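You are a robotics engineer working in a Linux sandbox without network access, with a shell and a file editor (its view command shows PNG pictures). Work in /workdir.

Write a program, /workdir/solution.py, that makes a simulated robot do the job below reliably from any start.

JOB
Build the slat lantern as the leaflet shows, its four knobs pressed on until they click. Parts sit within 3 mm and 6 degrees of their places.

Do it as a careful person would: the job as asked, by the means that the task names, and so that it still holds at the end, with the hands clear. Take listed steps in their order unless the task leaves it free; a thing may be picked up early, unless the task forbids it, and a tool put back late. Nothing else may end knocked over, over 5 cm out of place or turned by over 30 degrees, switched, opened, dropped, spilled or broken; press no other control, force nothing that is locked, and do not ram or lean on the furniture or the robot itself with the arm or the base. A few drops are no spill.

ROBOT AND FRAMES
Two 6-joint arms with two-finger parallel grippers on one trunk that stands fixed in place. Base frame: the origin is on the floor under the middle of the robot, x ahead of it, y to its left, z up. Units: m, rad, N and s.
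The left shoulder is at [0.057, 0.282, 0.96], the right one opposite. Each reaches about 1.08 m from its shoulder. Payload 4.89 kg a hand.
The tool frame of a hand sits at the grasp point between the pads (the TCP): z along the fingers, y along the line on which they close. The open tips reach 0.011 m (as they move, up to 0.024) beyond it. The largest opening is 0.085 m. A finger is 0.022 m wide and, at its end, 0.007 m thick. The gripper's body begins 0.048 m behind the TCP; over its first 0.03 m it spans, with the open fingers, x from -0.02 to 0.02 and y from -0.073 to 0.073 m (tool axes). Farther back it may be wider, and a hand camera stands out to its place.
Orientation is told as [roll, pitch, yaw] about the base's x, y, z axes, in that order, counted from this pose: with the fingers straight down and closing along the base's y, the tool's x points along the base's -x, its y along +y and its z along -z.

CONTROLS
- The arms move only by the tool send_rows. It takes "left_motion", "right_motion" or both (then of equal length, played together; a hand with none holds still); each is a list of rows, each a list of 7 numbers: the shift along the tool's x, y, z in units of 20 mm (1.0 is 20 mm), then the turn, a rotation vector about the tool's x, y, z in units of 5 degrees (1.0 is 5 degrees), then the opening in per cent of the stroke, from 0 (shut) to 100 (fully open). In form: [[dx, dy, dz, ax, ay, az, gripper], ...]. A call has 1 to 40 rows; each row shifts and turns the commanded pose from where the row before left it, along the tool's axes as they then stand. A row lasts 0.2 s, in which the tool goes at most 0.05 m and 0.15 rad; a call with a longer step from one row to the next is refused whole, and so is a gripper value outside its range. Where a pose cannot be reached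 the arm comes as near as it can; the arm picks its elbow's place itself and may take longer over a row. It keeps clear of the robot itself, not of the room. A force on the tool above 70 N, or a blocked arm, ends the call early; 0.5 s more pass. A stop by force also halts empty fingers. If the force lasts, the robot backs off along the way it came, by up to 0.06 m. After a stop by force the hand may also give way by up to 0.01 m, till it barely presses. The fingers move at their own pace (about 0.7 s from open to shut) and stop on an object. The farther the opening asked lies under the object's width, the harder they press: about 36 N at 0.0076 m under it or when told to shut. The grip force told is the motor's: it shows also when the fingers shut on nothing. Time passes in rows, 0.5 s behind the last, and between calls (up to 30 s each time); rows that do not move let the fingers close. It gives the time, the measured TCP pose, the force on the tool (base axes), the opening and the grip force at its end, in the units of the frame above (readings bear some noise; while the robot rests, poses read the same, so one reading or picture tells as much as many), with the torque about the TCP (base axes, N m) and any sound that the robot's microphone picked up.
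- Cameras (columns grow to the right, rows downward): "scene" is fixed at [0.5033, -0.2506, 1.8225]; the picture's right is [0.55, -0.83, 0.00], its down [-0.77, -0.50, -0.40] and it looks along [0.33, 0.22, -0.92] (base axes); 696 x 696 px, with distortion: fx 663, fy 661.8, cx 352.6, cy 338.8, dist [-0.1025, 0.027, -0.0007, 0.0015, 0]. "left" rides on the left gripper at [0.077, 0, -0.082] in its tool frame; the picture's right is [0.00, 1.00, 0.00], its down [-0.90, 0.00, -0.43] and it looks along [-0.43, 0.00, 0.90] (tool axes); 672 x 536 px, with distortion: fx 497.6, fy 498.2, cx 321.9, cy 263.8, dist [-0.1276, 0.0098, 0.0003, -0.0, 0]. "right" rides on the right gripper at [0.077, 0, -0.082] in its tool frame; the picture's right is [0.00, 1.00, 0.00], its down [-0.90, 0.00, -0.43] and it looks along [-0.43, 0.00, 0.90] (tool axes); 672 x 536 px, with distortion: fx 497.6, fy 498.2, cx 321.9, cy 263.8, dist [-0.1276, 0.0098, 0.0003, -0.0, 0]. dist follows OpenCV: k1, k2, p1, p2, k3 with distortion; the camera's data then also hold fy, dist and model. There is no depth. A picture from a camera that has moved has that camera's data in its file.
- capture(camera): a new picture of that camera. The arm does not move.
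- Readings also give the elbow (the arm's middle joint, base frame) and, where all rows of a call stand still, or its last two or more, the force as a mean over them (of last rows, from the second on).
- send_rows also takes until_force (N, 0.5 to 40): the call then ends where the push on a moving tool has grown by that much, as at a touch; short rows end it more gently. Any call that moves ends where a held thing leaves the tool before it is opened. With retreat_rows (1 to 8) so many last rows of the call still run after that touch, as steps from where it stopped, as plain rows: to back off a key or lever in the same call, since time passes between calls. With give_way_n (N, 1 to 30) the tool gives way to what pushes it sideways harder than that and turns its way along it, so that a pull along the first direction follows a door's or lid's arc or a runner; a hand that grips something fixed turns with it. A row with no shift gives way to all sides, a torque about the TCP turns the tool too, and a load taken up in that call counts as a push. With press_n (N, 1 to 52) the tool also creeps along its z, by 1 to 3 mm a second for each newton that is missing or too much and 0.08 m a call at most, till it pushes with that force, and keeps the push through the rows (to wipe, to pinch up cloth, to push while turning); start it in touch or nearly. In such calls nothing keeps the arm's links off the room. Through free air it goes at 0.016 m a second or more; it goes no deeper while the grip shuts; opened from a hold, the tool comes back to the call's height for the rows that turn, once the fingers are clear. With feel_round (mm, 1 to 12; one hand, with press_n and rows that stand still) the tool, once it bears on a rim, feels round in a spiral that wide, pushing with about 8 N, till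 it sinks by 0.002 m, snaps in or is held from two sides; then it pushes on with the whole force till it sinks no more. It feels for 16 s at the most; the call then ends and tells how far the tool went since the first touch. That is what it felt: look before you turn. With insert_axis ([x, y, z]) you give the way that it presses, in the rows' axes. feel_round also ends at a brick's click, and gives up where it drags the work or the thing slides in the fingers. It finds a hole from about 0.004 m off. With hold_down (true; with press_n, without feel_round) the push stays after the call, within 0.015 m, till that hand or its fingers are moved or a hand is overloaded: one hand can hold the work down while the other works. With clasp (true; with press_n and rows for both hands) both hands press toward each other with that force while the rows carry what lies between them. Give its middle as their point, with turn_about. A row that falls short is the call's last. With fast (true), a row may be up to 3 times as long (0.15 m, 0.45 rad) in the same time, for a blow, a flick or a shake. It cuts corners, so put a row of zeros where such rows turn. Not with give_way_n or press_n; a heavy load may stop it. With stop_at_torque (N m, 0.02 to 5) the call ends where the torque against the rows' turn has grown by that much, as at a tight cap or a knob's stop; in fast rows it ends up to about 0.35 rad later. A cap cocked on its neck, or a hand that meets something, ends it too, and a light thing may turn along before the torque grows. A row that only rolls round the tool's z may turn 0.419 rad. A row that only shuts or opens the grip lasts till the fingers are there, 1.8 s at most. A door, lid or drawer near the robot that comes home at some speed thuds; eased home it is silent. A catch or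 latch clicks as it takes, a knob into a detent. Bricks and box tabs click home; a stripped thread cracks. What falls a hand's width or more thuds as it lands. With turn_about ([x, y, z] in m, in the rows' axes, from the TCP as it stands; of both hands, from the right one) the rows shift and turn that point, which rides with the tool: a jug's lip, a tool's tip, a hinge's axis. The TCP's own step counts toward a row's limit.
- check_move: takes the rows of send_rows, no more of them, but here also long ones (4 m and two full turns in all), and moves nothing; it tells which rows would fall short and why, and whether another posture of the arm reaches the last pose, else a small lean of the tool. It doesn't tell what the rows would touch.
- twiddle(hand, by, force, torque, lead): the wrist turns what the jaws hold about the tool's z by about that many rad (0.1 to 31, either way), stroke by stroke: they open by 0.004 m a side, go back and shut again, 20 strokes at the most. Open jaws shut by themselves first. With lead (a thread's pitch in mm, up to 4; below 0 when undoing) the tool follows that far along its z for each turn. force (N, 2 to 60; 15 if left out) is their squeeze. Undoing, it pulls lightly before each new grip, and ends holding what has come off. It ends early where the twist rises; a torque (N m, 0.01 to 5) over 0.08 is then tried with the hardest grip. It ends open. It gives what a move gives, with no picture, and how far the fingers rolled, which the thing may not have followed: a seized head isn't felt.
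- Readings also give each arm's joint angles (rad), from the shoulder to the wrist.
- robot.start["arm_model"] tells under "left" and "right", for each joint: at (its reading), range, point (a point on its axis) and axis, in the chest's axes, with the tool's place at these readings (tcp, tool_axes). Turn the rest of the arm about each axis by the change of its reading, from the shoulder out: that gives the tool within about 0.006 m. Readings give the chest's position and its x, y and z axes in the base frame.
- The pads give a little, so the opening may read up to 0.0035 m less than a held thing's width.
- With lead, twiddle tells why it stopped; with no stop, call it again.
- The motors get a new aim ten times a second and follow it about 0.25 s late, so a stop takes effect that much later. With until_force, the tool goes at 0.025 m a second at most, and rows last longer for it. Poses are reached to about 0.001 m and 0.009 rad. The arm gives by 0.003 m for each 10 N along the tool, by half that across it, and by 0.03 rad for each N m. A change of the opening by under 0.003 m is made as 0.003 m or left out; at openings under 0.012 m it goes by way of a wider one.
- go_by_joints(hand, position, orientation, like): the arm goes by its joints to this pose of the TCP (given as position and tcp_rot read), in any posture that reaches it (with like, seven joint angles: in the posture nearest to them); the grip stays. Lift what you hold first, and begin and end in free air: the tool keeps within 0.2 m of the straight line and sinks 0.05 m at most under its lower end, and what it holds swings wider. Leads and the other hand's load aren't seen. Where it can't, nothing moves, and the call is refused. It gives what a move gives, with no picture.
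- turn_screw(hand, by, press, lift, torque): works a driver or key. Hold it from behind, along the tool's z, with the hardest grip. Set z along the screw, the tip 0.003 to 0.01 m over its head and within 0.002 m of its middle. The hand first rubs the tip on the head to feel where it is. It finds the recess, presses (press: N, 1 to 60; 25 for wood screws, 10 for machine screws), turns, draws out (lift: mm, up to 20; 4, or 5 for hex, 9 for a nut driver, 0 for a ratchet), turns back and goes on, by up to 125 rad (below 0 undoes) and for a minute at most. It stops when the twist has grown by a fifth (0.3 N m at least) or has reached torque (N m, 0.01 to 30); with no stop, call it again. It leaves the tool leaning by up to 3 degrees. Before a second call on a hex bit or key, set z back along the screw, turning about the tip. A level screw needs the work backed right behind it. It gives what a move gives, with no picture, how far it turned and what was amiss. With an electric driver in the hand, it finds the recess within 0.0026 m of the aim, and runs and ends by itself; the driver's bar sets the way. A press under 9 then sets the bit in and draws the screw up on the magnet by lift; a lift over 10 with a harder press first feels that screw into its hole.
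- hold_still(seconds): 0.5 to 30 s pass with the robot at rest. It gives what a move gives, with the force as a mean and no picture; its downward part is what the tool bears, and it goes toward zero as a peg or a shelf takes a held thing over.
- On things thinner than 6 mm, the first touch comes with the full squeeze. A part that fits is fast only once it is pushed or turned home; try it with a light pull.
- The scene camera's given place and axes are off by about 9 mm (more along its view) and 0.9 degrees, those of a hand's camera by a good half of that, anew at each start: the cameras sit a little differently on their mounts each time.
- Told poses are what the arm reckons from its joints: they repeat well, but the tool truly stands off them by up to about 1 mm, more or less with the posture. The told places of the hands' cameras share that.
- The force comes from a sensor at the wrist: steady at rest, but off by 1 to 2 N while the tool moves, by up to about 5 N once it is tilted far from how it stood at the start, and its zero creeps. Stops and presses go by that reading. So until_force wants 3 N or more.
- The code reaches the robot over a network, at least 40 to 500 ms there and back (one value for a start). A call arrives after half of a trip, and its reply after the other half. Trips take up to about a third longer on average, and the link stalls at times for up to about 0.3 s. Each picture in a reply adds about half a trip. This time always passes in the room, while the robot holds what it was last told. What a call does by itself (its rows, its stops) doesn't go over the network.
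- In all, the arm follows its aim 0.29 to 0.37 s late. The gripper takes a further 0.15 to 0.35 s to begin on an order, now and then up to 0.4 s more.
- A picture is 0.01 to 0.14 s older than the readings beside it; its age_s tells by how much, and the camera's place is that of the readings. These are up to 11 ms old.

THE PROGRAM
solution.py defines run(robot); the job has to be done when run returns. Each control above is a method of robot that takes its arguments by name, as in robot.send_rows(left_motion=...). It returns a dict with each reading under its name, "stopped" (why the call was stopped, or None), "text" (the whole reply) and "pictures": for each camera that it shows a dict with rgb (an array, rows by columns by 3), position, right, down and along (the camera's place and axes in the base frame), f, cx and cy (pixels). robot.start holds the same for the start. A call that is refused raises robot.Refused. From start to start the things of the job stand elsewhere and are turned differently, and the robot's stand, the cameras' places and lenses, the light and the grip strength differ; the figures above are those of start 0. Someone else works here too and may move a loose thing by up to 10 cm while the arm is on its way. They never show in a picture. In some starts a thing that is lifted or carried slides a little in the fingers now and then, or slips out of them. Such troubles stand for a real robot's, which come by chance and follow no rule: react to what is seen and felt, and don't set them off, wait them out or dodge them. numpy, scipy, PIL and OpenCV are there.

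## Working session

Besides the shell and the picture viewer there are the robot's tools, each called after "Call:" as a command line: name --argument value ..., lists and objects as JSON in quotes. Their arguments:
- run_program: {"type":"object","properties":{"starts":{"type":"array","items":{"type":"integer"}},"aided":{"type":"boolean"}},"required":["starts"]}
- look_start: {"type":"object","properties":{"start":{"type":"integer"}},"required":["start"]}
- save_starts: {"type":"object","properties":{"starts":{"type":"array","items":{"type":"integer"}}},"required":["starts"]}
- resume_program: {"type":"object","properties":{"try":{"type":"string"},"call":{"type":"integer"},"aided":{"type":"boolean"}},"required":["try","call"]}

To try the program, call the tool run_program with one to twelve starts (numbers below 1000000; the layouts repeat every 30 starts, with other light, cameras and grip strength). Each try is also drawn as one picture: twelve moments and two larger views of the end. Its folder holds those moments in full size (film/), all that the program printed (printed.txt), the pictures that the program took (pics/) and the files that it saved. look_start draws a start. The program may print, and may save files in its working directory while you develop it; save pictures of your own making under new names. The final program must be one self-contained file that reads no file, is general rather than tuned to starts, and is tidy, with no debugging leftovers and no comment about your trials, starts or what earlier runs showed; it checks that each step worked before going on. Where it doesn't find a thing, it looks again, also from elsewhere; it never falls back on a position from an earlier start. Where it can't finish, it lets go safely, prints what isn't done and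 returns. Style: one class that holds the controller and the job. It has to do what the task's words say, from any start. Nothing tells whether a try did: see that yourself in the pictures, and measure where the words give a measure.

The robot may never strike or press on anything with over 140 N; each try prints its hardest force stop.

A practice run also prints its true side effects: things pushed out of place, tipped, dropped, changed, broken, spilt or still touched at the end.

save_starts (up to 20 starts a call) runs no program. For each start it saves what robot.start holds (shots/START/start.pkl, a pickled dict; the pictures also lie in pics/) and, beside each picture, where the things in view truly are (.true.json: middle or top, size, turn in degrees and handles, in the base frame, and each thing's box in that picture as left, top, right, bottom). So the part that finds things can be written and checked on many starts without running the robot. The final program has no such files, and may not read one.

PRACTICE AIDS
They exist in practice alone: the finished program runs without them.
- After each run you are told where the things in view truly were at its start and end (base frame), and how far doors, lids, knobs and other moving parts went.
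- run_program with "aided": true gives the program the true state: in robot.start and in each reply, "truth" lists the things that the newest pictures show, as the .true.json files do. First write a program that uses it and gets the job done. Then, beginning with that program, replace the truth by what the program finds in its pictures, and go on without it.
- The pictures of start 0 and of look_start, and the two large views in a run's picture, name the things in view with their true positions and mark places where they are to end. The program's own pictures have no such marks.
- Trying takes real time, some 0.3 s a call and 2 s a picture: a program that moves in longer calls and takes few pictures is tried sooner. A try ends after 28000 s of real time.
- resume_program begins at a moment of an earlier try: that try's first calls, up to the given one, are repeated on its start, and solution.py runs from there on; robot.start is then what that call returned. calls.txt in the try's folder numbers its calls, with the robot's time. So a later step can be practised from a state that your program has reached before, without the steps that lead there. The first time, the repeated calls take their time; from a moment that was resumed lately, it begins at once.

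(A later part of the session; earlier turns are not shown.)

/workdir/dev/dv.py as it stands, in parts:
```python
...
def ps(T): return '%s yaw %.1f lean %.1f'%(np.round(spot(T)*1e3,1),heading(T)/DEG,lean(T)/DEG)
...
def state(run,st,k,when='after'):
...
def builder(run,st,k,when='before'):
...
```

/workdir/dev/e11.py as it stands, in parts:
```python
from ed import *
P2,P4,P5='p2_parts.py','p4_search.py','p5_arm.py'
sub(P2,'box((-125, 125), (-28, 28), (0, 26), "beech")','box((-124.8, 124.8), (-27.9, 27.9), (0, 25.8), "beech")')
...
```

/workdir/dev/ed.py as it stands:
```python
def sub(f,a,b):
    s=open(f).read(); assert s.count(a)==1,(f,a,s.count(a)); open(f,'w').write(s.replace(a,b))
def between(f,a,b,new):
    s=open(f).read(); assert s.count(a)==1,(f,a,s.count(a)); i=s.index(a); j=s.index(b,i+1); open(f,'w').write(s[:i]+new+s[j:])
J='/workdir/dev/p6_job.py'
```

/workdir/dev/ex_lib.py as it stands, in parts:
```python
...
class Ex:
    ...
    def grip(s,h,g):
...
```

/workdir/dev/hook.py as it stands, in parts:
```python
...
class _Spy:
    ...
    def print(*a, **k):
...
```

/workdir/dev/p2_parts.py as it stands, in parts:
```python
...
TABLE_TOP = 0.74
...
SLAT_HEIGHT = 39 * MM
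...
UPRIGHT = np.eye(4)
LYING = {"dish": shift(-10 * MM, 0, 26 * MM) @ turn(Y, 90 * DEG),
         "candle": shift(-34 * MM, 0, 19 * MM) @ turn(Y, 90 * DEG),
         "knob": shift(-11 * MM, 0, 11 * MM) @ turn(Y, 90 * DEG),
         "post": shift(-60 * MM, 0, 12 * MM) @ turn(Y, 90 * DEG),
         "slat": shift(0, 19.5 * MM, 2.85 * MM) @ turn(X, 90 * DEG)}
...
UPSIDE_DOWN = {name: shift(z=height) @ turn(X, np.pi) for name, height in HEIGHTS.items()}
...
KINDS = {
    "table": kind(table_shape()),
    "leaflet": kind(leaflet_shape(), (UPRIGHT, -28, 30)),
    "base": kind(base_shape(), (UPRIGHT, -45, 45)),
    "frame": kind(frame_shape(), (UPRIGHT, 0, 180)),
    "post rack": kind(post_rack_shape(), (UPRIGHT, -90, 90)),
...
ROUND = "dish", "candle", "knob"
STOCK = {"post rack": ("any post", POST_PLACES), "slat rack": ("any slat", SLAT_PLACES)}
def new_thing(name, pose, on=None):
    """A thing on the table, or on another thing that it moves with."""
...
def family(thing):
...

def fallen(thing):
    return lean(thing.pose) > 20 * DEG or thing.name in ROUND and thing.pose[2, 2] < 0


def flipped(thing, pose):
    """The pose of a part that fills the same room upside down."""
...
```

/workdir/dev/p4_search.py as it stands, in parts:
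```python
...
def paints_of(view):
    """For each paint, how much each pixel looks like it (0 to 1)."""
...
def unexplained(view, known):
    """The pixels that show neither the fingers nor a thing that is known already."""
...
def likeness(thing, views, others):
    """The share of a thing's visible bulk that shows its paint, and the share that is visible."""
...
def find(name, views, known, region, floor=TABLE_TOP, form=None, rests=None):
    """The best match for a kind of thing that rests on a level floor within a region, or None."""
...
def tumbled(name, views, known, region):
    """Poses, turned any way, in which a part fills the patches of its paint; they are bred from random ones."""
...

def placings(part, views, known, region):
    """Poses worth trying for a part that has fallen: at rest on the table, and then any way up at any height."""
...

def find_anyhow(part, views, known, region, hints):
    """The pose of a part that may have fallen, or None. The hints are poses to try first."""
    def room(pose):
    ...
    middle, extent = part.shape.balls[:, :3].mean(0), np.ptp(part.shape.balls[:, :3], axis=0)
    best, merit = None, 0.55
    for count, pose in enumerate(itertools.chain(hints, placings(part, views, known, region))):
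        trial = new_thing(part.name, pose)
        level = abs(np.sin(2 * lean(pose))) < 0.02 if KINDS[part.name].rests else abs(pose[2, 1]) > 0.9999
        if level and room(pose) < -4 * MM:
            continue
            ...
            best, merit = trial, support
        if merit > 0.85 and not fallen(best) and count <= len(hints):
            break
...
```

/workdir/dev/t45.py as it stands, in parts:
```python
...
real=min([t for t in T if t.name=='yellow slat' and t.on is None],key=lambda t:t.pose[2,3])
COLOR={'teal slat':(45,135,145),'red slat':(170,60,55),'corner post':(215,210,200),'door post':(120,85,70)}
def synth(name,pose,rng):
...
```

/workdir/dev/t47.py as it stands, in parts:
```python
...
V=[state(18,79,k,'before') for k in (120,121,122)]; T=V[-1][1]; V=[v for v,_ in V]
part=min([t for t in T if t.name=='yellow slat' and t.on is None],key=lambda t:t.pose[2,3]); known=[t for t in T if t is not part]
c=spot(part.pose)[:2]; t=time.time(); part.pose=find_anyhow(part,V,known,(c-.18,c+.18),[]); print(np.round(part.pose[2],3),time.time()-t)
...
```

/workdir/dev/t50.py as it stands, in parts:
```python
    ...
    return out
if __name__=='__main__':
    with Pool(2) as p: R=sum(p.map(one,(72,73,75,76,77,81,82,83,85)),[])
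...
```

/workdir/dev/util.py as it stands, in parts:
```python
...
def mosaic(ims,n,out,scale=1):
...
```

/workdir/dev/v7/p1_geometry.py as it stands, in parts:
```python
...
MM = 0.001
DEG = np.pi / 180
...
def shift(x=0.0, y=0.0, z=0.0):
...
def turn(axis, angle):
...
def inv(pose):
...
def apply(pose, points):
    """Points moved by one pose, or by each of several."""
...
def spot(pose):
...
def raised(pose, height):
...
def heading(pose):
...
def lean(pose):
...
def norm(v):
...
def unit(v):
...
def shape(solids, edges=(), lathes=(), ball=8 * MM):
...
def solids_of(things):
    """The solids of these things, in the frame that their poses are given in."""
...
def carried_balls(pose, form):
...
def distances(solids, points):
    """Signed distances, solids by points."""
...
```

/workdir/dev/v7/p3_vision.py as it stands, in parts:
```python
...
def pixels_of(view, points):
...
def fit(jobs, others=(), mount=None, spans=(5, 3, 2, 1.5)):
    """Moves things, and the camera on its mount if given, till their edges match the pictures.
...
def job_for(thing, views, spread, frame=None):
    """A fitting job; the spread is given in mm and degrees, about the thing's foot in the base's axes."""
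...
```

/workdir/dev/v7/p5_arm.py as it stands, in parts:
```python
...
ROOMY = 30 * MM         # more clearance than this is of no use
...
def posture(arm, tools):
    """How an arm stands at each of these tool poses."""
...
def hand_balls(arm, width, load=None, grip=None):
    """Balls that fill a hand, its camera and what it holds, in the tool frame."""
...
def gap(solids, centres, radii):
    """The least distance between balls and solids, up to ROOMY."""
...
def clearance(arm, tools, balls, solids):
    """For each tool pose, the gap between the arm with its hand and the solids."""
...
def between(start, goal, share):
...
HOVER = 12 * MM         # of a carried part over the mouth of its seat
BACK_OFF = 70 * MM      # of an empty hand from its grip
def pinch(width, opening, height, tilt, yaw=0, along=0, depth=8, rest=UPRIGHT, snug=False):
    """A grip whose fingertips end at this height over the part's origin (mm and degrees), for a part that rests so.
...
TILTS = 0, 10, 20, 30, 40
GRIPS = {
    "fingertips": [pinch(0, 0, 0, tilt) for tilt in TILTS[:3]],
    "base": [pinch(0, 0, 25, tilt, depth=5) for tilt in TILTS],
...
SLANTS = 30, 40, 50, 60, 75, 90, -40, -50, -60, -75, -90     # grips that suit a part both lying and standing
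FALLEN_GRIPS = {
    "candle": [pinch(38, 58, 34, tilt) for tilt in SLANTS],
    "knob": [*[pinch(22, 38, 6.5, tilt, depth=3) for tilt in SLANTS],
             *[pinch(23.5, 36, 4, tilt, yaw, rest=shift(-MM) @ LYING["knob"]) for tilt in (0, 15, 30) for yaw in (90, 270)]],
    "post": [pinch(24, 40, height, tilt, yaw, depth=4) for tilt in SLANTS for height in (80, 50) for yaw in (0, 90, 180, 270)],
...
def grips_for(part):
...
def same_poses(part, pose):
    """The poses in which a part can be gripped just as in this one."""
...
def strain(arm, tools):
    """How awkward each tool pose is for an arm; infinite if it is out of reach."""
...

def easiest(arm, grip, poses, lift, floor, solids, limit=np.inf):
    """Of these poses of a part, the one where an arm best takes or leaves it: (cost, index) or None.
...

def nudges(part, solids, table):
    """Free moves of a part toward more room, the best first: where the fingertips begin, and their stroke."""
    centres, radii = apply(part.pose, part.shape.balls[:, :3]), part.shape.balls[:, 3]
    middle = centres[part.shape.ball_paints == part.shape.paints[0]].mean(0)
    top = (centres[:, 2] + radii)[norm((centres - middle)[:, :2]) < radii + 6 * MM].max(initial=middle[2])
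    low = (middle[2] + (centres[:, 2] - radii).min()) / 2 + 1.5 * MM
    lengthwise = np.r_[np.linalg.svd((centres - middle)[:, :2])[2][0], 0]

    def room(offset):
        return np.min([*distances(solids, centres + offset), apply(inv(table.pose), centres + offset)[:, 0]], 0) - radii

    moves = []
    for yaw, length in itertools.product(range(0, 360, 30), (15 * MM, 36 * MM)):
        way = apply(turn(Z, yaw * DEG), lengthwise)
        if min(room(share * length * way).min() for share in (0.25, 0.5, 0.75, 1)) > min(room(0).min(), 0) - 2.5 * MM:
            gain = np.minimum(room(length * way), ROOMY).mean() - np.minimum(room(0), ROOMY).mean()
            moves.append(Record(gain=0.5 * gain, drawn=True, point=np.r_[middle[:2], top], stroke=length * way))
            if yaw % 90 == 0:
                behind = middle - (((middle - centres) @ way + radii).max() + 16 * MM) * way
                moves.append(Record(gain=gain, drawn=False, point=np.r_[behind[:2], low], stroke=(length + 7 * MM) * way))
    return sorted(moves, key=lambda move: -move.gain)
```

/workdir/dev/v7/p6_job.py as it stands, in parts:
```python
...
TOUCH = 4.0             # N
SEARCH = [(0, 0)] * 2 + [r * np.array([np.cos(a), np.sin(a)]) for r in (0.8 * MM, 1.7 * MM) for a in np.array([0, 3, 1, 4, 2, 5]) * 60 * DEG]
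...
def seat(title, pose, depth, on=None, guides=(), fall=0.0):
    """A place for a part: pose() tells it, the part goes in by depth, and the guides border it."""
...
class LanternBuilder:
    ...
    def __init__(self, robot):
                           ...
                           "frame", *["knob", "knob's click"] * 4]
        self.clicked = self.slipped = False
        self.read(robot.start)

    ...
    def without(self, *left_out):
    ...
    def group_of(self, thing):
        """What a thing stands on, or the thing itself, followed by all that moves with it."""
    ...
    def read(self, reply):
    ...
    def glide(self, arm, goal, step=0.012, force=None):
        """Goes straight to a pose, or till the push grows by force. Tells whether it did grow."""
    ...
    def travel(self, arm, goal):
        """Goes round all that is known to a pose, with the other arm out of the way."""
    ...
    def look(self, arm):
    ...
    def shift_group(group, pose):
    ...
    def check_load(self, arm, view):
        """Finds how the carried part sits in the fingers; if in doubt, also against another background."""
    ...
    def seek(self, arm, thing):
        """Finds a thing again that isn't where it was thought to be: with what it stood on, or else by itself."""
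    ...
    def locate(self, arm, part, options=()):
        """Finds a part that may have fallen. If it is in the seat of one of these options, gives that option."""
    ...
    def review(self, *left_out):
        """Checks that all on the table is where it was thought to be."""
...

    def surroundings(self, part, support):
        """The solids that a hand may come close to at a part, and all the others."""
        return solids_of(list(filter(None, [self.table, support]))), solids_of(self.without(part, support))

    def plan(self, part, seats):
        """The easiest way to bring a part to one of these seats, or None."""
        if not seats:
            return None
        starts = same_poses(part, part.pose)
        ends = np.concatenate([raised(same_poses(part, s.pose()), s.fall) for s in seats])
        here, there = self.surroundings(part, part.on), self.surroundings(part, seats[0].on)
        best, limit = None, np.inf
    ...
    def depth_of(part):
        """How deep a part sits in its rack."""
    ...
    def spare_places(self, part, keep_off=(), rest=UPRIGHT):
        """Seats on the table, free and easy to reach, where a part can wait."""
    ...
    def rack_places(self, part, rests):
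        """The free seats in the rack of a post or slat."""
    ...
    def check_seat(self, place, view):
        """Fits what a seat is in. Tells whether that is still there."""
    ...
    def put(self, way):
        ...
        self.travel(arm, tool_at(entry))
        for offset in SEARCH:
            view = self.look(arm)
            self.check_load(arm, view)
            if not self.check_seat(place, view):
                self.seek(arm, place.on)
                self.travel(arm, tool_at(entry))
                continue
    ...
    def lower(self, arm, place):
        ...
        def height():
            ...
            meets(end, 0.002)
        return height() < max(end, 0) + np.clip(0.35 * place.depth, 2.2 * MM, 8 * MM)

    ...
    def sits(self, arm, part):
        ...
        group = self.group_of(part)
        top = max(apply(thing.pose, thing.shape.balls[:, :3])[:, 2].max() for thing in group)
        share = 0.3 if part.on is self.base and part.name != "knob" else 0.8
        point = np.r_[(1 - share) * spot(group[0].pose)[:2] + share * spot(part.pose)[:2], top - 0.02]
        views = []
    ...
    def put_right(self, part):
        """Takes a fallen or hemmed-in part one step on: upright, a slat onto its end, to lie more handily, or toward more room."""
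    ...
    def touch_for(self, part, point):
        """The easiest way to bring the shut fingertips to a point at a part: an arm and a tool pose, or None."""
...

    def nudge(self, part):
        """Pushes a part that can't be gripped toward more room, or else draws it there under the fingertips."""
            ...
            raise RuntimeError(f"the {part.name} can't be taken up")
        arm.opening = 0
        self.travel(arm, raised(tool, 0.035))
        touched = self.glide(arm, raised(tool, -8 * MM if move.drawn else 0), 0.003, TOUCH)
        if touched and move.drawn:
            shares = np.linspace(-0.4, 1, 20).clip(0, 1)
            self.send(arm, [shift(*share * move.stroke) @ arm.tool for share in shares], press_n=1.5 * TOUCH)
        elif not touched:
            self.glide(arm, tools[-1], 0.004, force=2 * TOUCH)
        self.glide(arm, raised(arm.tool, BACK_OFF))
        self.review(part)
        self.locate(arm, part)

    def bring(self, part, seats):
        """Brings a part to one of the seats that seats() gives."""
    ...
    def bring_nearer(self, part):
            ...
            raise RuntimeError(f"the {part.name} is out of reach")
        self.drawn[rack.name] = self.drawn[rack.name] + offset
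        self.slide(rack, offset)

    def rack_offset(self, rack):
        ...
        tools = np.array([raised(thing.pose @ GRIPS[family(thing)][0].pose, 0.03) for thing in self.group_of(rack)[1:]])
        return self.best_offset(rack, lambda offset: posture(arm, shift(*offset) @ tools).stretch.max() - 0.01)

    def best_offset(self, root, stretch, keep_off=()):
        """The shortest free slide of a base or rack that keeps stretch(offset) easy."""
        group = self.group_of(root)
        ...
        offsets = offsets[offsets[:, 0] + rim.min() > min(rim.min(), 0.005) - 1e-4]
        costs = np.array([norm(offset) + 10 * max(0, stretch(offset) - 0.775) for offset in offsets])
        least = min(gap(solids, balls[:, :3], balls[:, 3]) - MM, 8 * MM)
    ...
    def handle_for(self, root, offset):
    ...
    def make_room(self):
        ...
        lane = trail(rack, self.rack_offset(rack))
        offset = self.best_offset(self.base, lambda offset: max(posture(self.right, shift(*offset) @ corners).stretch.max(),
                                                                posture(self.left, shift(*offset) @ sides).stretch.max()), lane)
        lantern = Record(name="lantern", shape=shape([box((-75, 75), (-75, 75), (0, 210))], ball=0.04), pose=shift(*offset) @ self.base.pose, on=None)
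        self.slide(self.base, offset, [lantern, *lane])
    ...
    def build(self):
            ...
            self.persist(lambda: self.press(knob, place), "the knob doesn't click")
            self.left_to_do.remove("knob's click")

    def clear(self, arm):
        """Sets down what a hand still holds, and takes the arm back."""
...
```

View /workdir/tmp/a.png

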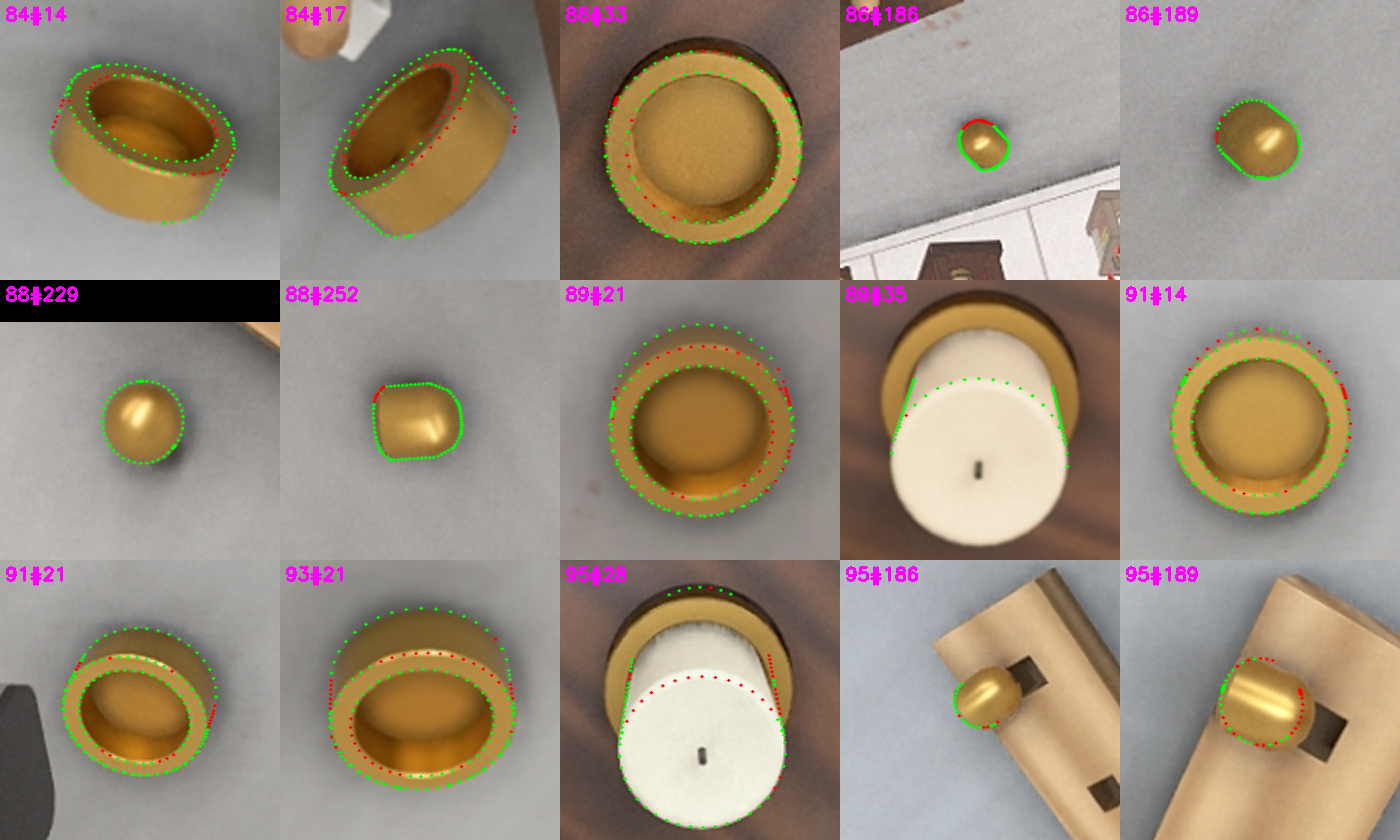

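```bash
cd /workdir/dev; cat > e12.py <<'EOF'
from ed import *
P2,P4,P5='p2_parts.py','p4_search.py','p5_arm.py'
between(P4,'def placings','def find_anyhow','''def floors(known, region):
    """The heights of the table and of the flat tops on it, each with its share of a region."""
    yield TABLE_TOP, region
    for thing in known:
        corners = apply(thing.pose, thing.shape.balls[:, :3])[:, :2]
        lo, hi = np.maximum(region[0], corners.min(0) - 0.01), np.minimum(region[1], corners.max(0) + 0.01)
        if thing.name in ("base", "frame", *STOCK) and (hi - lo).min() > 0.02:
            yield thing.pose[2, 3] + 2 * thing.shape.solids.half[0, 2], (lo, hi)


def placings(part, views, known, region):
    """Poses worth trying for a part that has fallen: at rest on a level floor, and then leaning any way."""
    for (floor, area), rest in itertools.product(floors(known, region), KINDS[part.name].rests):
        found = find(part.name, views, known, area, floor, rests=[rest])
        yield from [found.pose] if found else []
    for pose in tumbled(part.name, views, known, region) if part.name not in ("frame", "knob") else ():
        pose = pose if pose[2, 2] > 0 else flipped(part, pose)
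        if family(part) == "slat" and abs(pose[2, 1]) > 0.8:
            yield shift(*apply(pose, SLAT_HEIGHT / 2 * Z) - 2.85 * MM * Z) @ turn(Z, heading(pose)) @ LYING["slat"]
        ways = [pose, flipped(part, pose)] if family(part) != "slat" and lean(pose) > 40 * DEG else [pose]
        yield from [way @ turn(Z, k * 90 * DEG) for way in ways for k in range(4 if family(part) == "post" else 1)]


''')
sub(P4,'if level and room(pose) < -4 * MM:','if level and count >= len(hints) and room(pose) < -4 * MM:')
EOF
python e12.py; OMP_NUM_THREADS=1 python t55.py 19 84,86,89,95 candle,knob 3
```

```text
86 186 knob None 0.96/37 
     -> (array([816.8, -89.9, 775.6]), array([ 0.51, -0.86, -0.  ]), '0.56') 7s
86 189 knob None 0.96/37 
     -> (array([ 964.2, -231.8,  740.1]), array([0., 0., 1.]), '0.92') 1s
89 35 candle ([725.1, -13.5, 766.6], 'z', [-0.0, -0.0, 1.0], 'x', [0.93, 0.36, 0.0]) 0.92/26 
     -> (array([725.3, -13.5, 766.8]), array([-0.01, -0.  ,  1.  ]), '0.83') 22s
95 28 candle ([713.3, -43.1, 767.9], 'z', [0.0, 0.0, 1.0], 'x', [0.96, 0.29, -0.0]) 0.96/26 
     -> (array([706. , -37.2, 768.7]), array([ 0.11, -0.09,  0.99]), '0.58') 21s
95 186 knob None 0.88/24 
     -> (array([ 719.5, -268.1,  765.7]), array([-0., -0.,  1.]), '0.81') 8s
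95 189 knob None 0.88/24 
     -> (array([ 719.3, -275.7,  777.1]), array([ 0.07,  1.  , -0.  ]), '0.79') 10s
```

View /workdir/tmp/a.png

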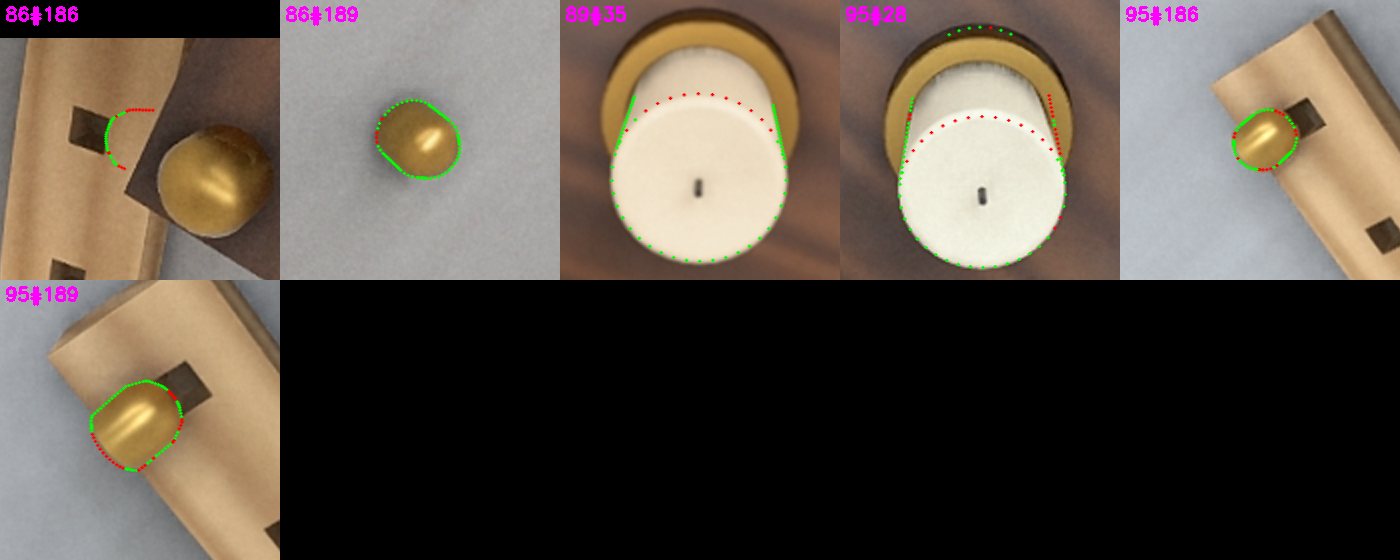

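```bash
cd /workdir/dev; cat > t56.py <<'EOF'
from dv import *
ims=[]
for st,k0 in ((95,186),(95,189),(86,186)):
    V=[state(19,st,k,'before') for k in range(k0,k0+3)]; T=V[-1][1]; V=[v for v,_ in V]
    c=np.mean([apply(v.tool,(0.015,0,0.22)) for v in V],0)[:2]
    part=min([t for t in T if t.name=='knob' and t.on is None],key=lambda t:norm(spot(t.pose)[:2]-c)); known=[t for t in T if t is not part]
    out=[]
    for p in placings(part,V,known,(np.maximum(c-.18,[.61,-1]),c+.18)):
        t=new_thing('knob',p); j,=fit([job_for(t,V,(1,1,1,.2,.2,3))],known); out.append((round(j.support,2),int(j.seen),np.round(spot(t.pose)*1e3).tolist(),np.round(t.pose[:3,2],1).tolist(),np.round(likeness(t,V,known),2).tolist()))
    print(st,k0,*sorted(out)[::-1][:6],sep='\n  ')
    if st==95:
      for v in V:
        p=pixels_of(v,np.array([[.719,-.272,.777]]))[0].astype(int); sl=np.s_[p[1]:p[1]+90,p[0]:p[0]+90]; pad=lambda a:np.pad(a,((45,45),(45,45))+((0,0),)*(a.ndim-2))[sl]
        m=pad(paints_of(v)['brass']*unexplained(v,known)); ims.append(cv2.resize(np.vstack([pad(v.rgb[:,:,::-1]),np.dstack([m*255]*3)]).astype(np.uint8),None,fx=2.5,fy=2.5))
mosaic(ims,6,'../tmp/a.png',1)
EOF
OMP_NUM_THREADS=1 python t56.py
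```

```text
95
  186
  (np.float64(0.88), 85, [719.0, -277.0, 777.0], [0.1, 1.0, -0.0], [0.84, 1.0])
  (np.float64(0.87), 84, [719.0, -277.0, 777.0], [0.0, 1.0, -0.0], [0.84, 1.0])
  (np.float64(0.85), 86, [718.0, -277.0, 777.0], [0.1, 1.0, -0.0], [0.83, 1.0])
  (np.float64(0.81), 72, [719.0, -268.0, 766.0], [-0.0, -0.0, 1.0], [0.84, 1.0])
  (np.float64(0.76), 85, [726.0, -275.0, 777.0], [-0.5, 0.9, -0.0], [0.87, 1.0])
  (np.float64(0.65), 108, [726.0, -258.0, 777.0], [-0.5, -0.8, 0.0], [0.83, 1.0])Traceback (most recent call last):
  File "/workdir/dev/t56.py", line 14, in <module>
    m=pad(paints_of(v)['brass']*unexplained(v,known)); ims.append(cv2.resize(np.vstack([pad(v.rgb[:,:,::-1]),np.dstack([m*255]*3)]).astype(np.uint8),None,fx=2.5,fy=2.5))
                                                                  ~~~~~~~~~~^^^^^^^^^^^^^^^^^^^^^^^^^^^^^^^^^^^^^^^^^^^^^^^^^^^^^^^^^^^^^^^^^^^^^^^^^^^^^^^^^^^^^^^^^^^^
cv2.error: OpenCV(4.12.0) /io/opencv/modules/imgproc/src/resize.cpp:4208: error: (-215:Assertion failed) !ssize.empty() in function 'resize'
```

View /workdir/tmp/a.png

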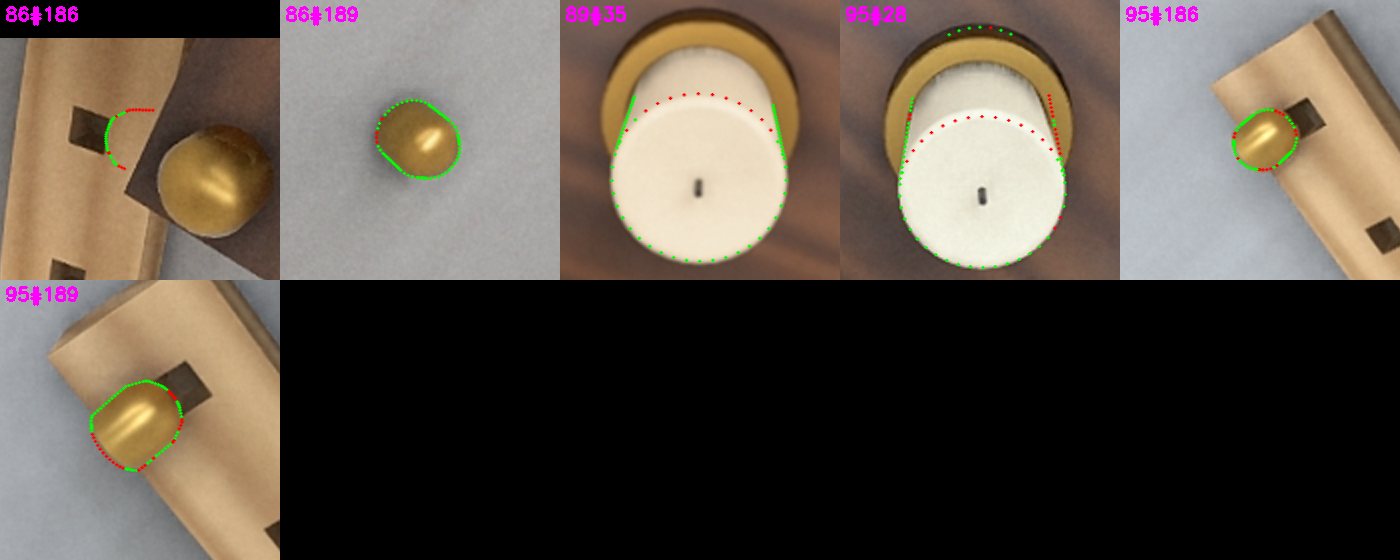

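```bash
cd /workdir/dev; cat > e13.py <<'EOF'
from ed import *
P2,P4,P5='p2_parts.py','p4_search.py','p5_arm.py'
sub(P4,'if merit > 0.85 and not fallen(best) and count <= len(hints):','if merit > 0.85 and count < len(hints):')
sub(P4,'best, merit = None, 0.55\n    for count','best, merit = None, 0.66 if part.name in ROUND else 0.55\n    for count')
# grips
sub(P5,'"fingertips": [pinch(0, 0, 0, tilt) for tilt in TILTS[:3]]','"fingertips": [pinch(0, 0, 0, tilt) for tilt in TILTS]')
sub(P5,'''FALLEN_GRIPS = {
''','''FALLEN_GRIPS = {
    "dish": [pinch(52, 70, 3, tilt, rest=rest) for tilt in SLANTS for rest in (UPRIGHT, UPSIDE_DOWN["dish"])],
''')
sub(P5,'for tilt in (0, 15, 30) for yaw in (90, 270)]]','for tilt in (0, 15, 30, 45) for yaw in (90, 270)]]')
s=open(P5).read(); i=s.index('def nudges'); open(P5,'w').write(s[:i]+'''def nudges(part, solids, table):
    """Free moves of a part, drawn under the fingertips or pushed by them.

    Each tells where the fingertips begin, their stroke, how far the part goes, and the room that it gains.
    """
    centres, radii = apply(part.pose, part.shape.balls[:, :3]), part.shape.balls[:, 3]
    middle = centres[part.shape.ball_paints == part.shape.paints[0]].mean(0)
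    top = (centres[:, 2] + radii)[norm((centres - middle)[:, :2]) < radii + 6 * MM].max(initial=middle[2])
    low = (middle[2] + (centres[:, 2] - radii).min()) / 2 + 1.5 * MM
    lengthwise = np.r_[np.linalg.svd((centres - middle)[:, :2])[2][0], 0]

    def room(offset):
        to_edge = apply(inv(table.pose), centres + offset)[:, 0]
        return np.minimum(np.min([*distances(solids, centres + offset), to_edge], 0) - radii, ROOMY)

    for yaw in range(0, 360, 30):
        way = apply(turn(Z, yaw * DEG), lengthwise)
        behind = middle - (((middle - centres) @ way + radii).max() + 16 * MM) * way
        for length in range(9, 118, 9):
            offset = length * MM * way
            if room(offset).min() < min(room(0).min(), 0) - 2.5 * MM:
                break
            gain = room(offset).mean() - room(0).mean()
            if length in (18, 36, 72, 117):
                yield Record(drawn=True, point=np.r_[middle[:2], top], stroke=offset, offset=offset, gain=gain / 2)
            if length in (18, 36) and yaw % 90 == 0:
                yield Record(drawn=False, point=np.r_[behind[:2], low], stroke=offset + 7 * MM * way, offset=offset, gain=gain)
''')
# job
sub(J,'''        self.clicked = self.slipped = False
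''','''        self.nudged = []
        self.clicked = self.slipped = False
''')
sub(J,'''        if not seats:
            self.nudge(part)
''','''        if not seats:
            self.free(part)
''')
between(J,'    def nudge(self, part):','        arm.opening = 0\n        self.travel(arm, raised(tool, 0.035))','''    def best_nudge(self, part):
        """The untried move that leaves a part easiest to grip, or else with more room and nearer. None if there is none."""
        solids, moves = solids_of(self.without(part)), []
        for move in nudges(part, solids, self.table):
            if not any(norm(move.point - old.point) < 0.012 and unit(move.stroke) @ unit(old.stroke) > 0.8 for old in self.nudged):
                poses = same_poses(part, shift(*move.offset) @ part.pose)
                costs = [way[0] + grip.cost for grip in grips_for(part) for arm in self.arms
                         if (way := easiest(arm, grip, poses, self.depth_of(part) + HOVER, *self.surroundings(part, None), 4))]
                reach = min(norm((spot(poses[0]) - arm.shoulder)[:2]) for arm in self.arms)
                move.handy = bool(costs)
                move.cost = min(costs + [6]) - 100 * move.gain + 10 * norm(move.offset) + 20 * max(0, reach - 0.85)
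                moves.append(move)
        for move in sorted(moves, key=lambda move: move.cost):
            move.arm, move.tool = self.touch_for(part, move.point) or (None, None)
            if move.arm:
                tools = np.array([shift(*share * move.stroke) @ move.tool for share in np.linspace(0, 1, 12)])
                room = clearance(move.arm, tools, hand_balls(move.arm, 0), solids).min()
                if np.isfinite(strain(move.arm, tools)).all() and room > 1.5 * MM:
                    return move
        return None

    def move_neighbour(self, part):
        """Moves a rack, or a thing in a rack, away from a part that it hems in. Tells whether there was one to move."""
        balls = carried_balls(part.pose, part.shape)
        close = [thing for thing in self.without(part) if gap(solids_of([thing]), balls[:, :3], balls[:, 3]) < 0.025]
        for rack in close:
            if rack.name == "post rack" or rack.name == "slat rack" and len(self.group_of(rack)) > 1:
                apart = rack.pose[1, 3] - self.base.pose[1, 3]
                wanted = np.sign(apart) * np.clip(0.28 - abs(apart), 0, 0.07) * Y
                offset = self.best_offset(rack, lambda offset: 3 * norm(offset - wanted), [part])
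                if norm(offset) > 0.015:
                    self.draw(rack, offset)
                    return True
        for thing in close:
            if thing.on and thing.on.name in STOCK:
                places = [place for place in self.rack_places(thing, [UPRIGHT])
                          if norm(spot(place.pose()) - balls[:, :3].mean(0)) > 0.09]
                if self.plan(thing, places):
                    self.bring(thing, lambda: places)
                    return True
        return False

    def free(self, part):
        """Takes a part that can't be gripped one step toward a grip, and finds it again."""
        move = self.best_nudge(part)
        leaning = abs(np.sin(2 * lean(part.pose))) > 0.2
        if (leaning or not (move and move.handy)) and self.move_neighbour(part):
            arm = self.left if part.pose[1, 3] > 0 else self.right
        elif move:
            arm = move.arm
            self.nudge(move)
            self.review(part)
        else:
            raise RuntimeError(f"the {part.name} can't be taken up")
        self.locate(arm, part)

    def nudge(self, move):
        arm, tool = move.arm, move.tool
        self.nudged.append(move)
''')
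sub(J,'''            shares = np.linspace(-0.4, 1, 20).clip(0, 1)
''','''            shares = np.r_[np.zeros(6), np.linspace(0, 1, 8 + int(norm(move.stroke) / 0.006))]
''')
sub(J,'''            self.glide(arm, tools[-1], 0.004, force=2 * TOUCH)
        self.glide(arm, raised(arm.tool, BACK_OFF))
        self.review(part)
        self.locate(arm, part)
''','''            self.glide(arm, shift(*move.stroke) @ tool, 0.004, force=2 * TOUCH)
        self.glide(arm, raised(arm.tool, BACK_OFF))
''')
sub(J,'''        self.drawn[rack.name] = self.drawn[rack.name] + offset
        self.slide(rack, offset)
''','''        self.draw(rack, offset)

    def draw(self, rack, offset):
        self.drawn[rack.name] = self.drawn[rack.name] + offset
        self.slide(rack, offset)
''')
sub(J,'''lambda offset: posture(arm, shift(*offset) @ tools).stretch.max() - 0.01)''','''lambda offset: overreach(arm, shift(*offset) @ tools, 0.785))''')
sub(J,'''    def best_offset(self, root, stretch, keep_off=()):
        """The shortest free slide of a base or rack that keeps stretch(offset) easy."""''','''    def best_offset(self, root, penalty, keep_off=()):
        """The free slide of a base or rack that is least in length and penalty together."""''')
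sub(J,'norm(offset) + 10 * max(0, stretch(offset) - 0.775) for','norm(offset) + penalty(offset) for')
between(J,'        offset = self.best_offset(self.base, lambda','        lantern = Record','''        offset = self.best_offset(self.base, lambda offset: max(overreach(self.right, shift(*offset) @ corners, 0.775),
                                                                overreach(self.left, shift(*offset) @ sides, 0.775)), lane)
''')
sub(P5,'def easiest(','''def overreach(arm, tools, easy):
    return 10 * max(0, posture(arm, tools).stretch.max() - easy)


def easiest(''')
sub(J,'''            self.left_to_do.remove("knob's click")
''','''            self.left_to_do.remove("knob's click")
        self.put_back(post_rack)
''')
sub(J,'''        for offset in SEARCH:
            view = self.look(arm)
            self.check_load(arm, view)
            if not self.check_seat(place, view):
                self.seek(arm, place.on)
''','''        sought = False
        for offset in SEARCH:
            view = self.look(arm)
            self.check_load(arm, view)
            if not (self.check_seat(place, view) or sought):
                sought = True
                self.seek(arm, place.on)
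''')
sub(J,'''        return height() < max(end, 0) + np.clip(0.35 * place.depth, 2.2 * MM, 8 * MM)''','''        on_end = family(arm.load) == "slat" and fallen(arm.load)    # its length below the fingers is hard to see
        return height() < max(end, 0) + np.clip(0.35 * place.depth, 2.2 * MM, 8 * MM) + on_end * 3 * MM''')
EOF
python e13.py; cat > t57.py <<'EOF'
from dv import *
def test(run,st,k,name,pose=None):
    B=builder(run,st,k); part=[t for t in B.things if t.name==name and (fallen(t) or pose is not None) and not t.on][0]
    if pose is not None: part.pose=pose
    print('==',st,k,name,ps(part.pose)); t0=time.time()
    def carry(p,seats):
        w=B.plan(p,seats); print('  carry',p.name,w.seat.title,'%.1f'%w.cost,w.arm.name,w.grip.width,round(lean(p.pose@w.start@w.grip.pose)/DEG),round(lean(w.seat.pose()@w.way@w.grip.pose)/DEG)); p.pose=w.seat.pose()@w.way; p.on=w.seat.on; return True
    def nudge(m):
        print('  nudge',m.drawn,m.arm.name,np.round(m.offset*1e3),m.handy,'%.1f'%m.cost,round(lean(m.tool)/DEG)); B.nudged.append(m); part.pose=shift(*m.offset)@part.pose
    def slide(r,o,keep=()):
        print('  slide',r.name,o); B.handle_for(r,o); B.shift_group(B.group_of(r),shift(*o)@r.pose)
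    B.carry,B.nudge,B.slide=carry,nudge,slide; B.review=B.locate=B.read_grooves=lambda *a:0
    for i in range(8):
        if not fallen(part): break
        try: B.put_right(part)
        except RuntimeError as e: print('  ',e); break
    print('   %.0fs'%(time.time()-t0),'OK' if not fallen(part) else 'FAIL')
if __name__=='__main__':
    test(19,93,190,'teal slat'); test(19,93,225,'teal slat'); test(19,89,190,'yellow slat')
    test(19,86,200,'knob')
    for up in (LYING['dish'],UPSIDE_DOWN['dish']): test(19,84,14,'dish',shift(.975,-.265,.74)@turn(Z,2.9)@up)
    test(19,95,192,'knob',shift(.719,-.266,.766)@turn(Z,1.5)@LYING['knob'])
EOF
OMP_NUM_THREADS=1 python t57.py
```

```text
== 93 190 teal slat [861.4  94.3 741.8] yaw -14.4 lean 90.0
  slide slat rack [0.   0.07 0.  ]
  nudge True left [-13.  13.   0.] False 6.2 0
  nudge False left [ 4. 17.  0.] False 6.0 10
  nudge True left [ 4. 17.  0.] False 6.2 0
  nudge True left [-13.  13.   0.] False 6.2 0
  nudge True left [17. -4.  0.] False 6.2 0
  nudge False left [-17.   4.   0.] False 6.2 10
  nudge False left [17. -4.  0.] False 6.2 0
   17s FAIL
== 93 225 teal slat [893.7  58.7 742.8] yaw -14.2 lean 90.0
  nudge True left [-5. 17.  0.] True 1.1 10
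  nudge True left [-26.  25.   0.] True 0.8 10
  nudge True left [-17.   4.   0.] True 0.6 0
  carry teal slat a spare place 0.3 left 0.039 0 0
  carry teal slat its rack 1.0 left 0.039 40 50
  carry teal slat its rack 1.0 left 0.006 60 30
   13s OK
== 89 190 yellow slat [748.9 124.2 740. ] yaw -37.7 lean 62.6
  slide slat rack [0.   0.07 0.  ]
  carry yellow slat its rack 1.3 left 0.006 51 40
   10s OK
== 86 200 knob [1008.1    5.8  750.5] yaw -168.6 lean 90.0
  nudge True left [-111.   38.    0.] True 2.6 40
  nudge True left [-24.  27.   0.] True 1.2 10
  carry knob a spare place 2.1 right 0.0235 30 15
  carry knob a spare place 0.9 right 0.022 60 30
   25s OK
== 84 14 dish [ 984.7 -267.4  766. ] yaw 166.2 lean 90.0
  carry dish a spare place 2.1 right 0.052000000000000005 33 60
   0s OK
== 84 14 dish [ 975. -265.  760.] yaw 166.2 lean 0.0
  carry dish a spare place 1.0 right 0.052000000000000005 30 61
  carry dish a spare place 1.3 right 0.052000000000000005 40 50
   3s OK
== 95 192 knob [ 718.2 -277.   777. ] yaw 85.9 lean 90.0
  carry knob a spare place 2.3 right 0.022 30 60
   1s OK
```

```bash
cd /workdir/dev; cat > e14.py <<'EOF'
from ed import *
between(J,'    def surroundings','    def plan(','''    def surroundings(self, part, support):
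        """The solids that a hand may come close to at a part, and all the others."""
        floor, sunk = [self.table, *filter(None, [support])], 0
        if not part.on:
            balls = carried_balls(part.pose, part.shape)
            floor += [thing for thing in self.without(part, support) if top_height(thing) < (balls[:, 2] - balls[:, 3]).min() + 3 * MM]
            sunk = np.clip(gap(solids_of(floor), balls[:, :3], balls[:, 3]) - 0.2 * MM, -3 * MM, 0)
        return (solids_of([Record(shape=thing.shape, pose=raised(thing.pose, sunk)) for thing in floor]),
                solids_of(self.without(part, *floor)))

''')
sub('p2_parts.py','def fallen(','''def top_height(thing):
    balls = carried_balls(thing.pose, thing.shape)
    return (balls[:, 2] + balls[:, 3]).max()


def fallen(''')
sub(J,'top = max(apply(thing.pose, thing.shape.balls[:, :3])[:, 2].max() for thing in group)','top = max(map(top_height, group))')
sub(J,'top - 0.02]','top - 0.024]')
EOF
python e14.py; cat > t58.py <<'EOF'
from dv import *
B=builder(19,86,200); part=[t for t in B.things if fallen(t)][0]; part.pose=shift(-.111,.038)@part.pose
for g in grips_for(part):
  for a in B.arms:
    w=easiest(a,g,same_poses(part,part.pose),HOVER,*B.surroundings(part,None))
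    if w:
        print(g.width,g.cost*40,a.name,w)
        for yaw in range(0,360,45):
            pl=B.spare_places(part,rest=turn(Z,yaw*DEG)@LYING['knob'])[0]; print('   ',yaw,spot(pl.pose()),easiest(a,g,same_poses(part,pl.pose()),HOVER,*B.surroundings(part,None)))
EOF
OMP_NUM_THREADS=1 python t58.py;  OMP_NUM_THREADS=1 python t57.py | head -24
```

```text
0.022 90.0 left (np.float64(0.34488207510372343), np.int64(1))
    0 [ 0.84 -0.24  0.75] None
    45 [ 0.84 -0.25  0.75] None
    90 [ 0.85 -0.25  0.75] None
    135 [ 0.86 -0.25  0.75] None
    180 [ 0.86 -0.24  0.75] None
    225 [ 0.86 -0.23  0.75] None
    270 [ 0.85 -0.23  0.75] None
    315 [ 0.84 -0.23  0.75] None
0.0235 0.0 left (np.float64(0.1185075894118226), np.int64(2))
    0 [ 0.84 -0.24  0.75] None
    45 [ 0.84 -0.25  0.75] None
    90 [ 0.85 -0.25  0.75] None
    135 [ 0.86 -0.25  0.75] None
    180 [ 0.86 -0.24  0.75] None
    225 [ 0.86 -0.23  0.75] None
    270 [ 0.85 -0.23  0.75] None
    315 [ 0.84 -0.23  0.75] None
0.0235 0.0 left (np.float64(0.1956516759471567), np.int64(2))
    0 [ 0.84 -0.24  0.75] None
    45 [ 0.84 -0.25  0.75] None
    90 [ 0.85 -0.25  0.75] None
    135 [ 0.86 -0.25  0.75] None
    180 [ 0.86 -0.24  0.75] None
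    225 [ 0.86 -0.23  0.75] None
    270 [ 0.85 -0.23  0.75] None
    315 [ 0.84 -0.23  0.75] None
0.0235 15.0 left (np.float64(0.11853604351966299), np.int64(1))
    0 [ 0.84 -0.24  0.75] None
    45 [ 0.84 -0.25  0.75] None
    90 [ 0.85 -0.25  0.75] None
    135 [ 0.86 -0.25  0.75] None
    180 [ 0.86 -0.24  0.75] None
    225 [ 0.86 -0.23  0.75] None
    270 [ 0.85 -0.23  0.75] None
    315 [ 0.84 -0.23  0.75] None
0.0235 15.0 right (np.float64(0.868516883119496), np.int64(20))
    0 [ 0.84 -0.24  0.75] (np.float64(0.1322489753960537), np.int64(21))
    45 [ 0.84 -0.25  0.75] (np.float64(0.22311411996021402), np.int64(21))
    90 [ 0.85 -0.25  0.75] None
    135 [ 0.86 -0.25  0.75] (np.float64(0.236102259786571), np.int64(21))
    180 [ 0.86 -0.24  0.75] (np.float64(0.13222426054490863), np.int64(20))
    225 [ 0.86 -0.23  0.75] (np.float64(0.07641319998401774), np.int64(22))
    270 [ 0.85 -0.23  0.75] (np.float64(0.005169344185288294), np.int64(2))
    315 [ 0.84 -0.23  0.75] (np.float64(0.0728235725904301), np.int64(23))
0.0235 15.0 left (np.float64(0.19482962200766726), np.int64(4))
    0 [ 0.84 -0.24  0.75] None
    45 [ 0.84 -0.25  0.75] None
    90 [ 0.85 -0.25  0.75] None
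    135 [ 0.86 -0.25  0.75] None
    180 [ 0.86 -0.24  0.75] None
    225 [ 0.86 -0.23  0.75] None
    270 [ 0.85 -0.23  0.75] None
    315 [ 0.84 -0.23  0.75] None
0.0235 30.0 left (np.float64(0.11844416877078152), np.int64(0))
    0 [ 0.84 -0.24  0.75] None
    45 [ 0.84 -0.25  0.75] None
    90 [ 0.85 -0.25  0.75] None
    135 [ 0.86 -0.25  0.75] None
    180 [ 0.86 -0.24  0.75] None
    225 [ 0.86 -0.23  0.75] None
    270 [ 0.85 -0.23  0.75] None
    315 [ 0.84 -0.23  0.75] None
0.0235 30.0 right (np.float64(0.8652186529776218), np.int64(19))
    0 [ 0.84 -0.24  0.75] (np.float64(0.13206051873098687), np.int64(20))
    45 [ 0.84 -0.25  0.75] (np.float64(0.22294621950046256), np.int64(20))
    90 [ 0.85 -0.25  0.75] None
    135 [ 0.86 -0.25  0.75] (np.float64(0.23594494338322966), np.int64(20))
    180 [ 0.86 -0.24  0.75] (np.float64(0.1319860873469529), np.int64(19))
    225 [ 0.86 -0.23  0.75] (np.float64(0.07629731685520338), np.int64(21))
    270 [ 0.85 -0.23  0.75] (np.float64(0.00516613906848968), np.int64(1))
    315 [ 0.84 -0.23  0.75] (np.float64(0.07272047323409823), np.int64(22))
0.0235 30.0 left (np.float64(0.19461258388576508), np.int64(5))
    0 [ 0.84 -0.24  0.75] None
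    45 [ 0.84 -0.25  0.75] None
    90 [ 0.85 -0.25  0.75] None
    135 [ 0.86 -0.25  0.75] None
    180 [ 0.86 -0.24  0.75] None
    225 [ 0.86 -0.23  0.75] None
    270 [ 0.85 -0.23  0.75] None
    315 [ 0.84 -0.23  0.75] None
0.0235 45.0 left (np.float64(0.1183026765830118), np.int64(23))
    0 [ 0.84 -0.24  0.75] None
    45 [ 0.84 -0.25  0.75] None
    90 [ 0.85 -0.25  0.75] None
    135 [ 0.86 -0.25  0.75] None
    180 [ 0.86 -0.24  0.75] None
    225 [ 0.86 -0.23  0.75] None
    270 [ 0.85 -0.23  0.75] None
    315 [ 0.84 -0.23  0.75] None
0.0235 45.0 left (np.float64(0.19518534919632471), np.int64(5))
    0 [ 0.84 -0.24  0.75] None
    45 [ 0.84 -0.25  0.75] None
    90 [ 0.85 -0.25  0.75] None
    135 [ 0.86 -0.25  0.75] None
    180 [ 0.86 -0.24  0.75] None
    225 [ 0.86 -0.23  0.75] None
    270 [ 0.85 -0.23  0.75] None
    315 [ 0.84 -0.23  0.75] None
== 93 190 teal slat [861.4  94.3 741.8] yaw -14.4 lean 90.0
  nudge True left [-13.  13.   0.] True 0.6 0
  carry teal slat a spare place 0.3 left 0.039 0 0
  carry teal slat its rack 1.0 left 0.039 40 50
  carry teal slat its rack 1.0 left 0.006 60 30
   6s OK
== 93 225 teal slat [893.7  58.7 742.8] yaw -14.2 lean 90.0
  nudge True left [-5. 17.  0.] True 1.1 10
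  nudge True left [-26.  25.   0.] True 0.8 10
  nudge True left [-17.   4.   0.] True 0.6 0
  carry teal slat a spare place 0.3 left 0.039 0 0
  carry teal slat its rack 1.0 left 0.039 40 50
  carry teal slat its rack 1.0 left 0.006 60 30
   14s OK
== 89 190 yellow slat [748.9 124.2 740. ] yaw -37.7 lean 62.6
  slide slat rack [0.   0.07 0.  ]
  carry yellow slat its rack 1.3 left 0.006 51 40
   10s OK
== 86 200 knob [1008.1    5.8  750.5] yaw -168.6 lean 90.0
  nudge True left [-111.   38.    0.] True 2.6 40
  carry knob a spare place 1.3 right 0.0235 45 15
  carry knob a spare place 0.9 right 0.022 60 30
   9s OK
== 84 14 dish [ 984.7 -267.4  766. ] yaw 166.2 lean 90.0
```

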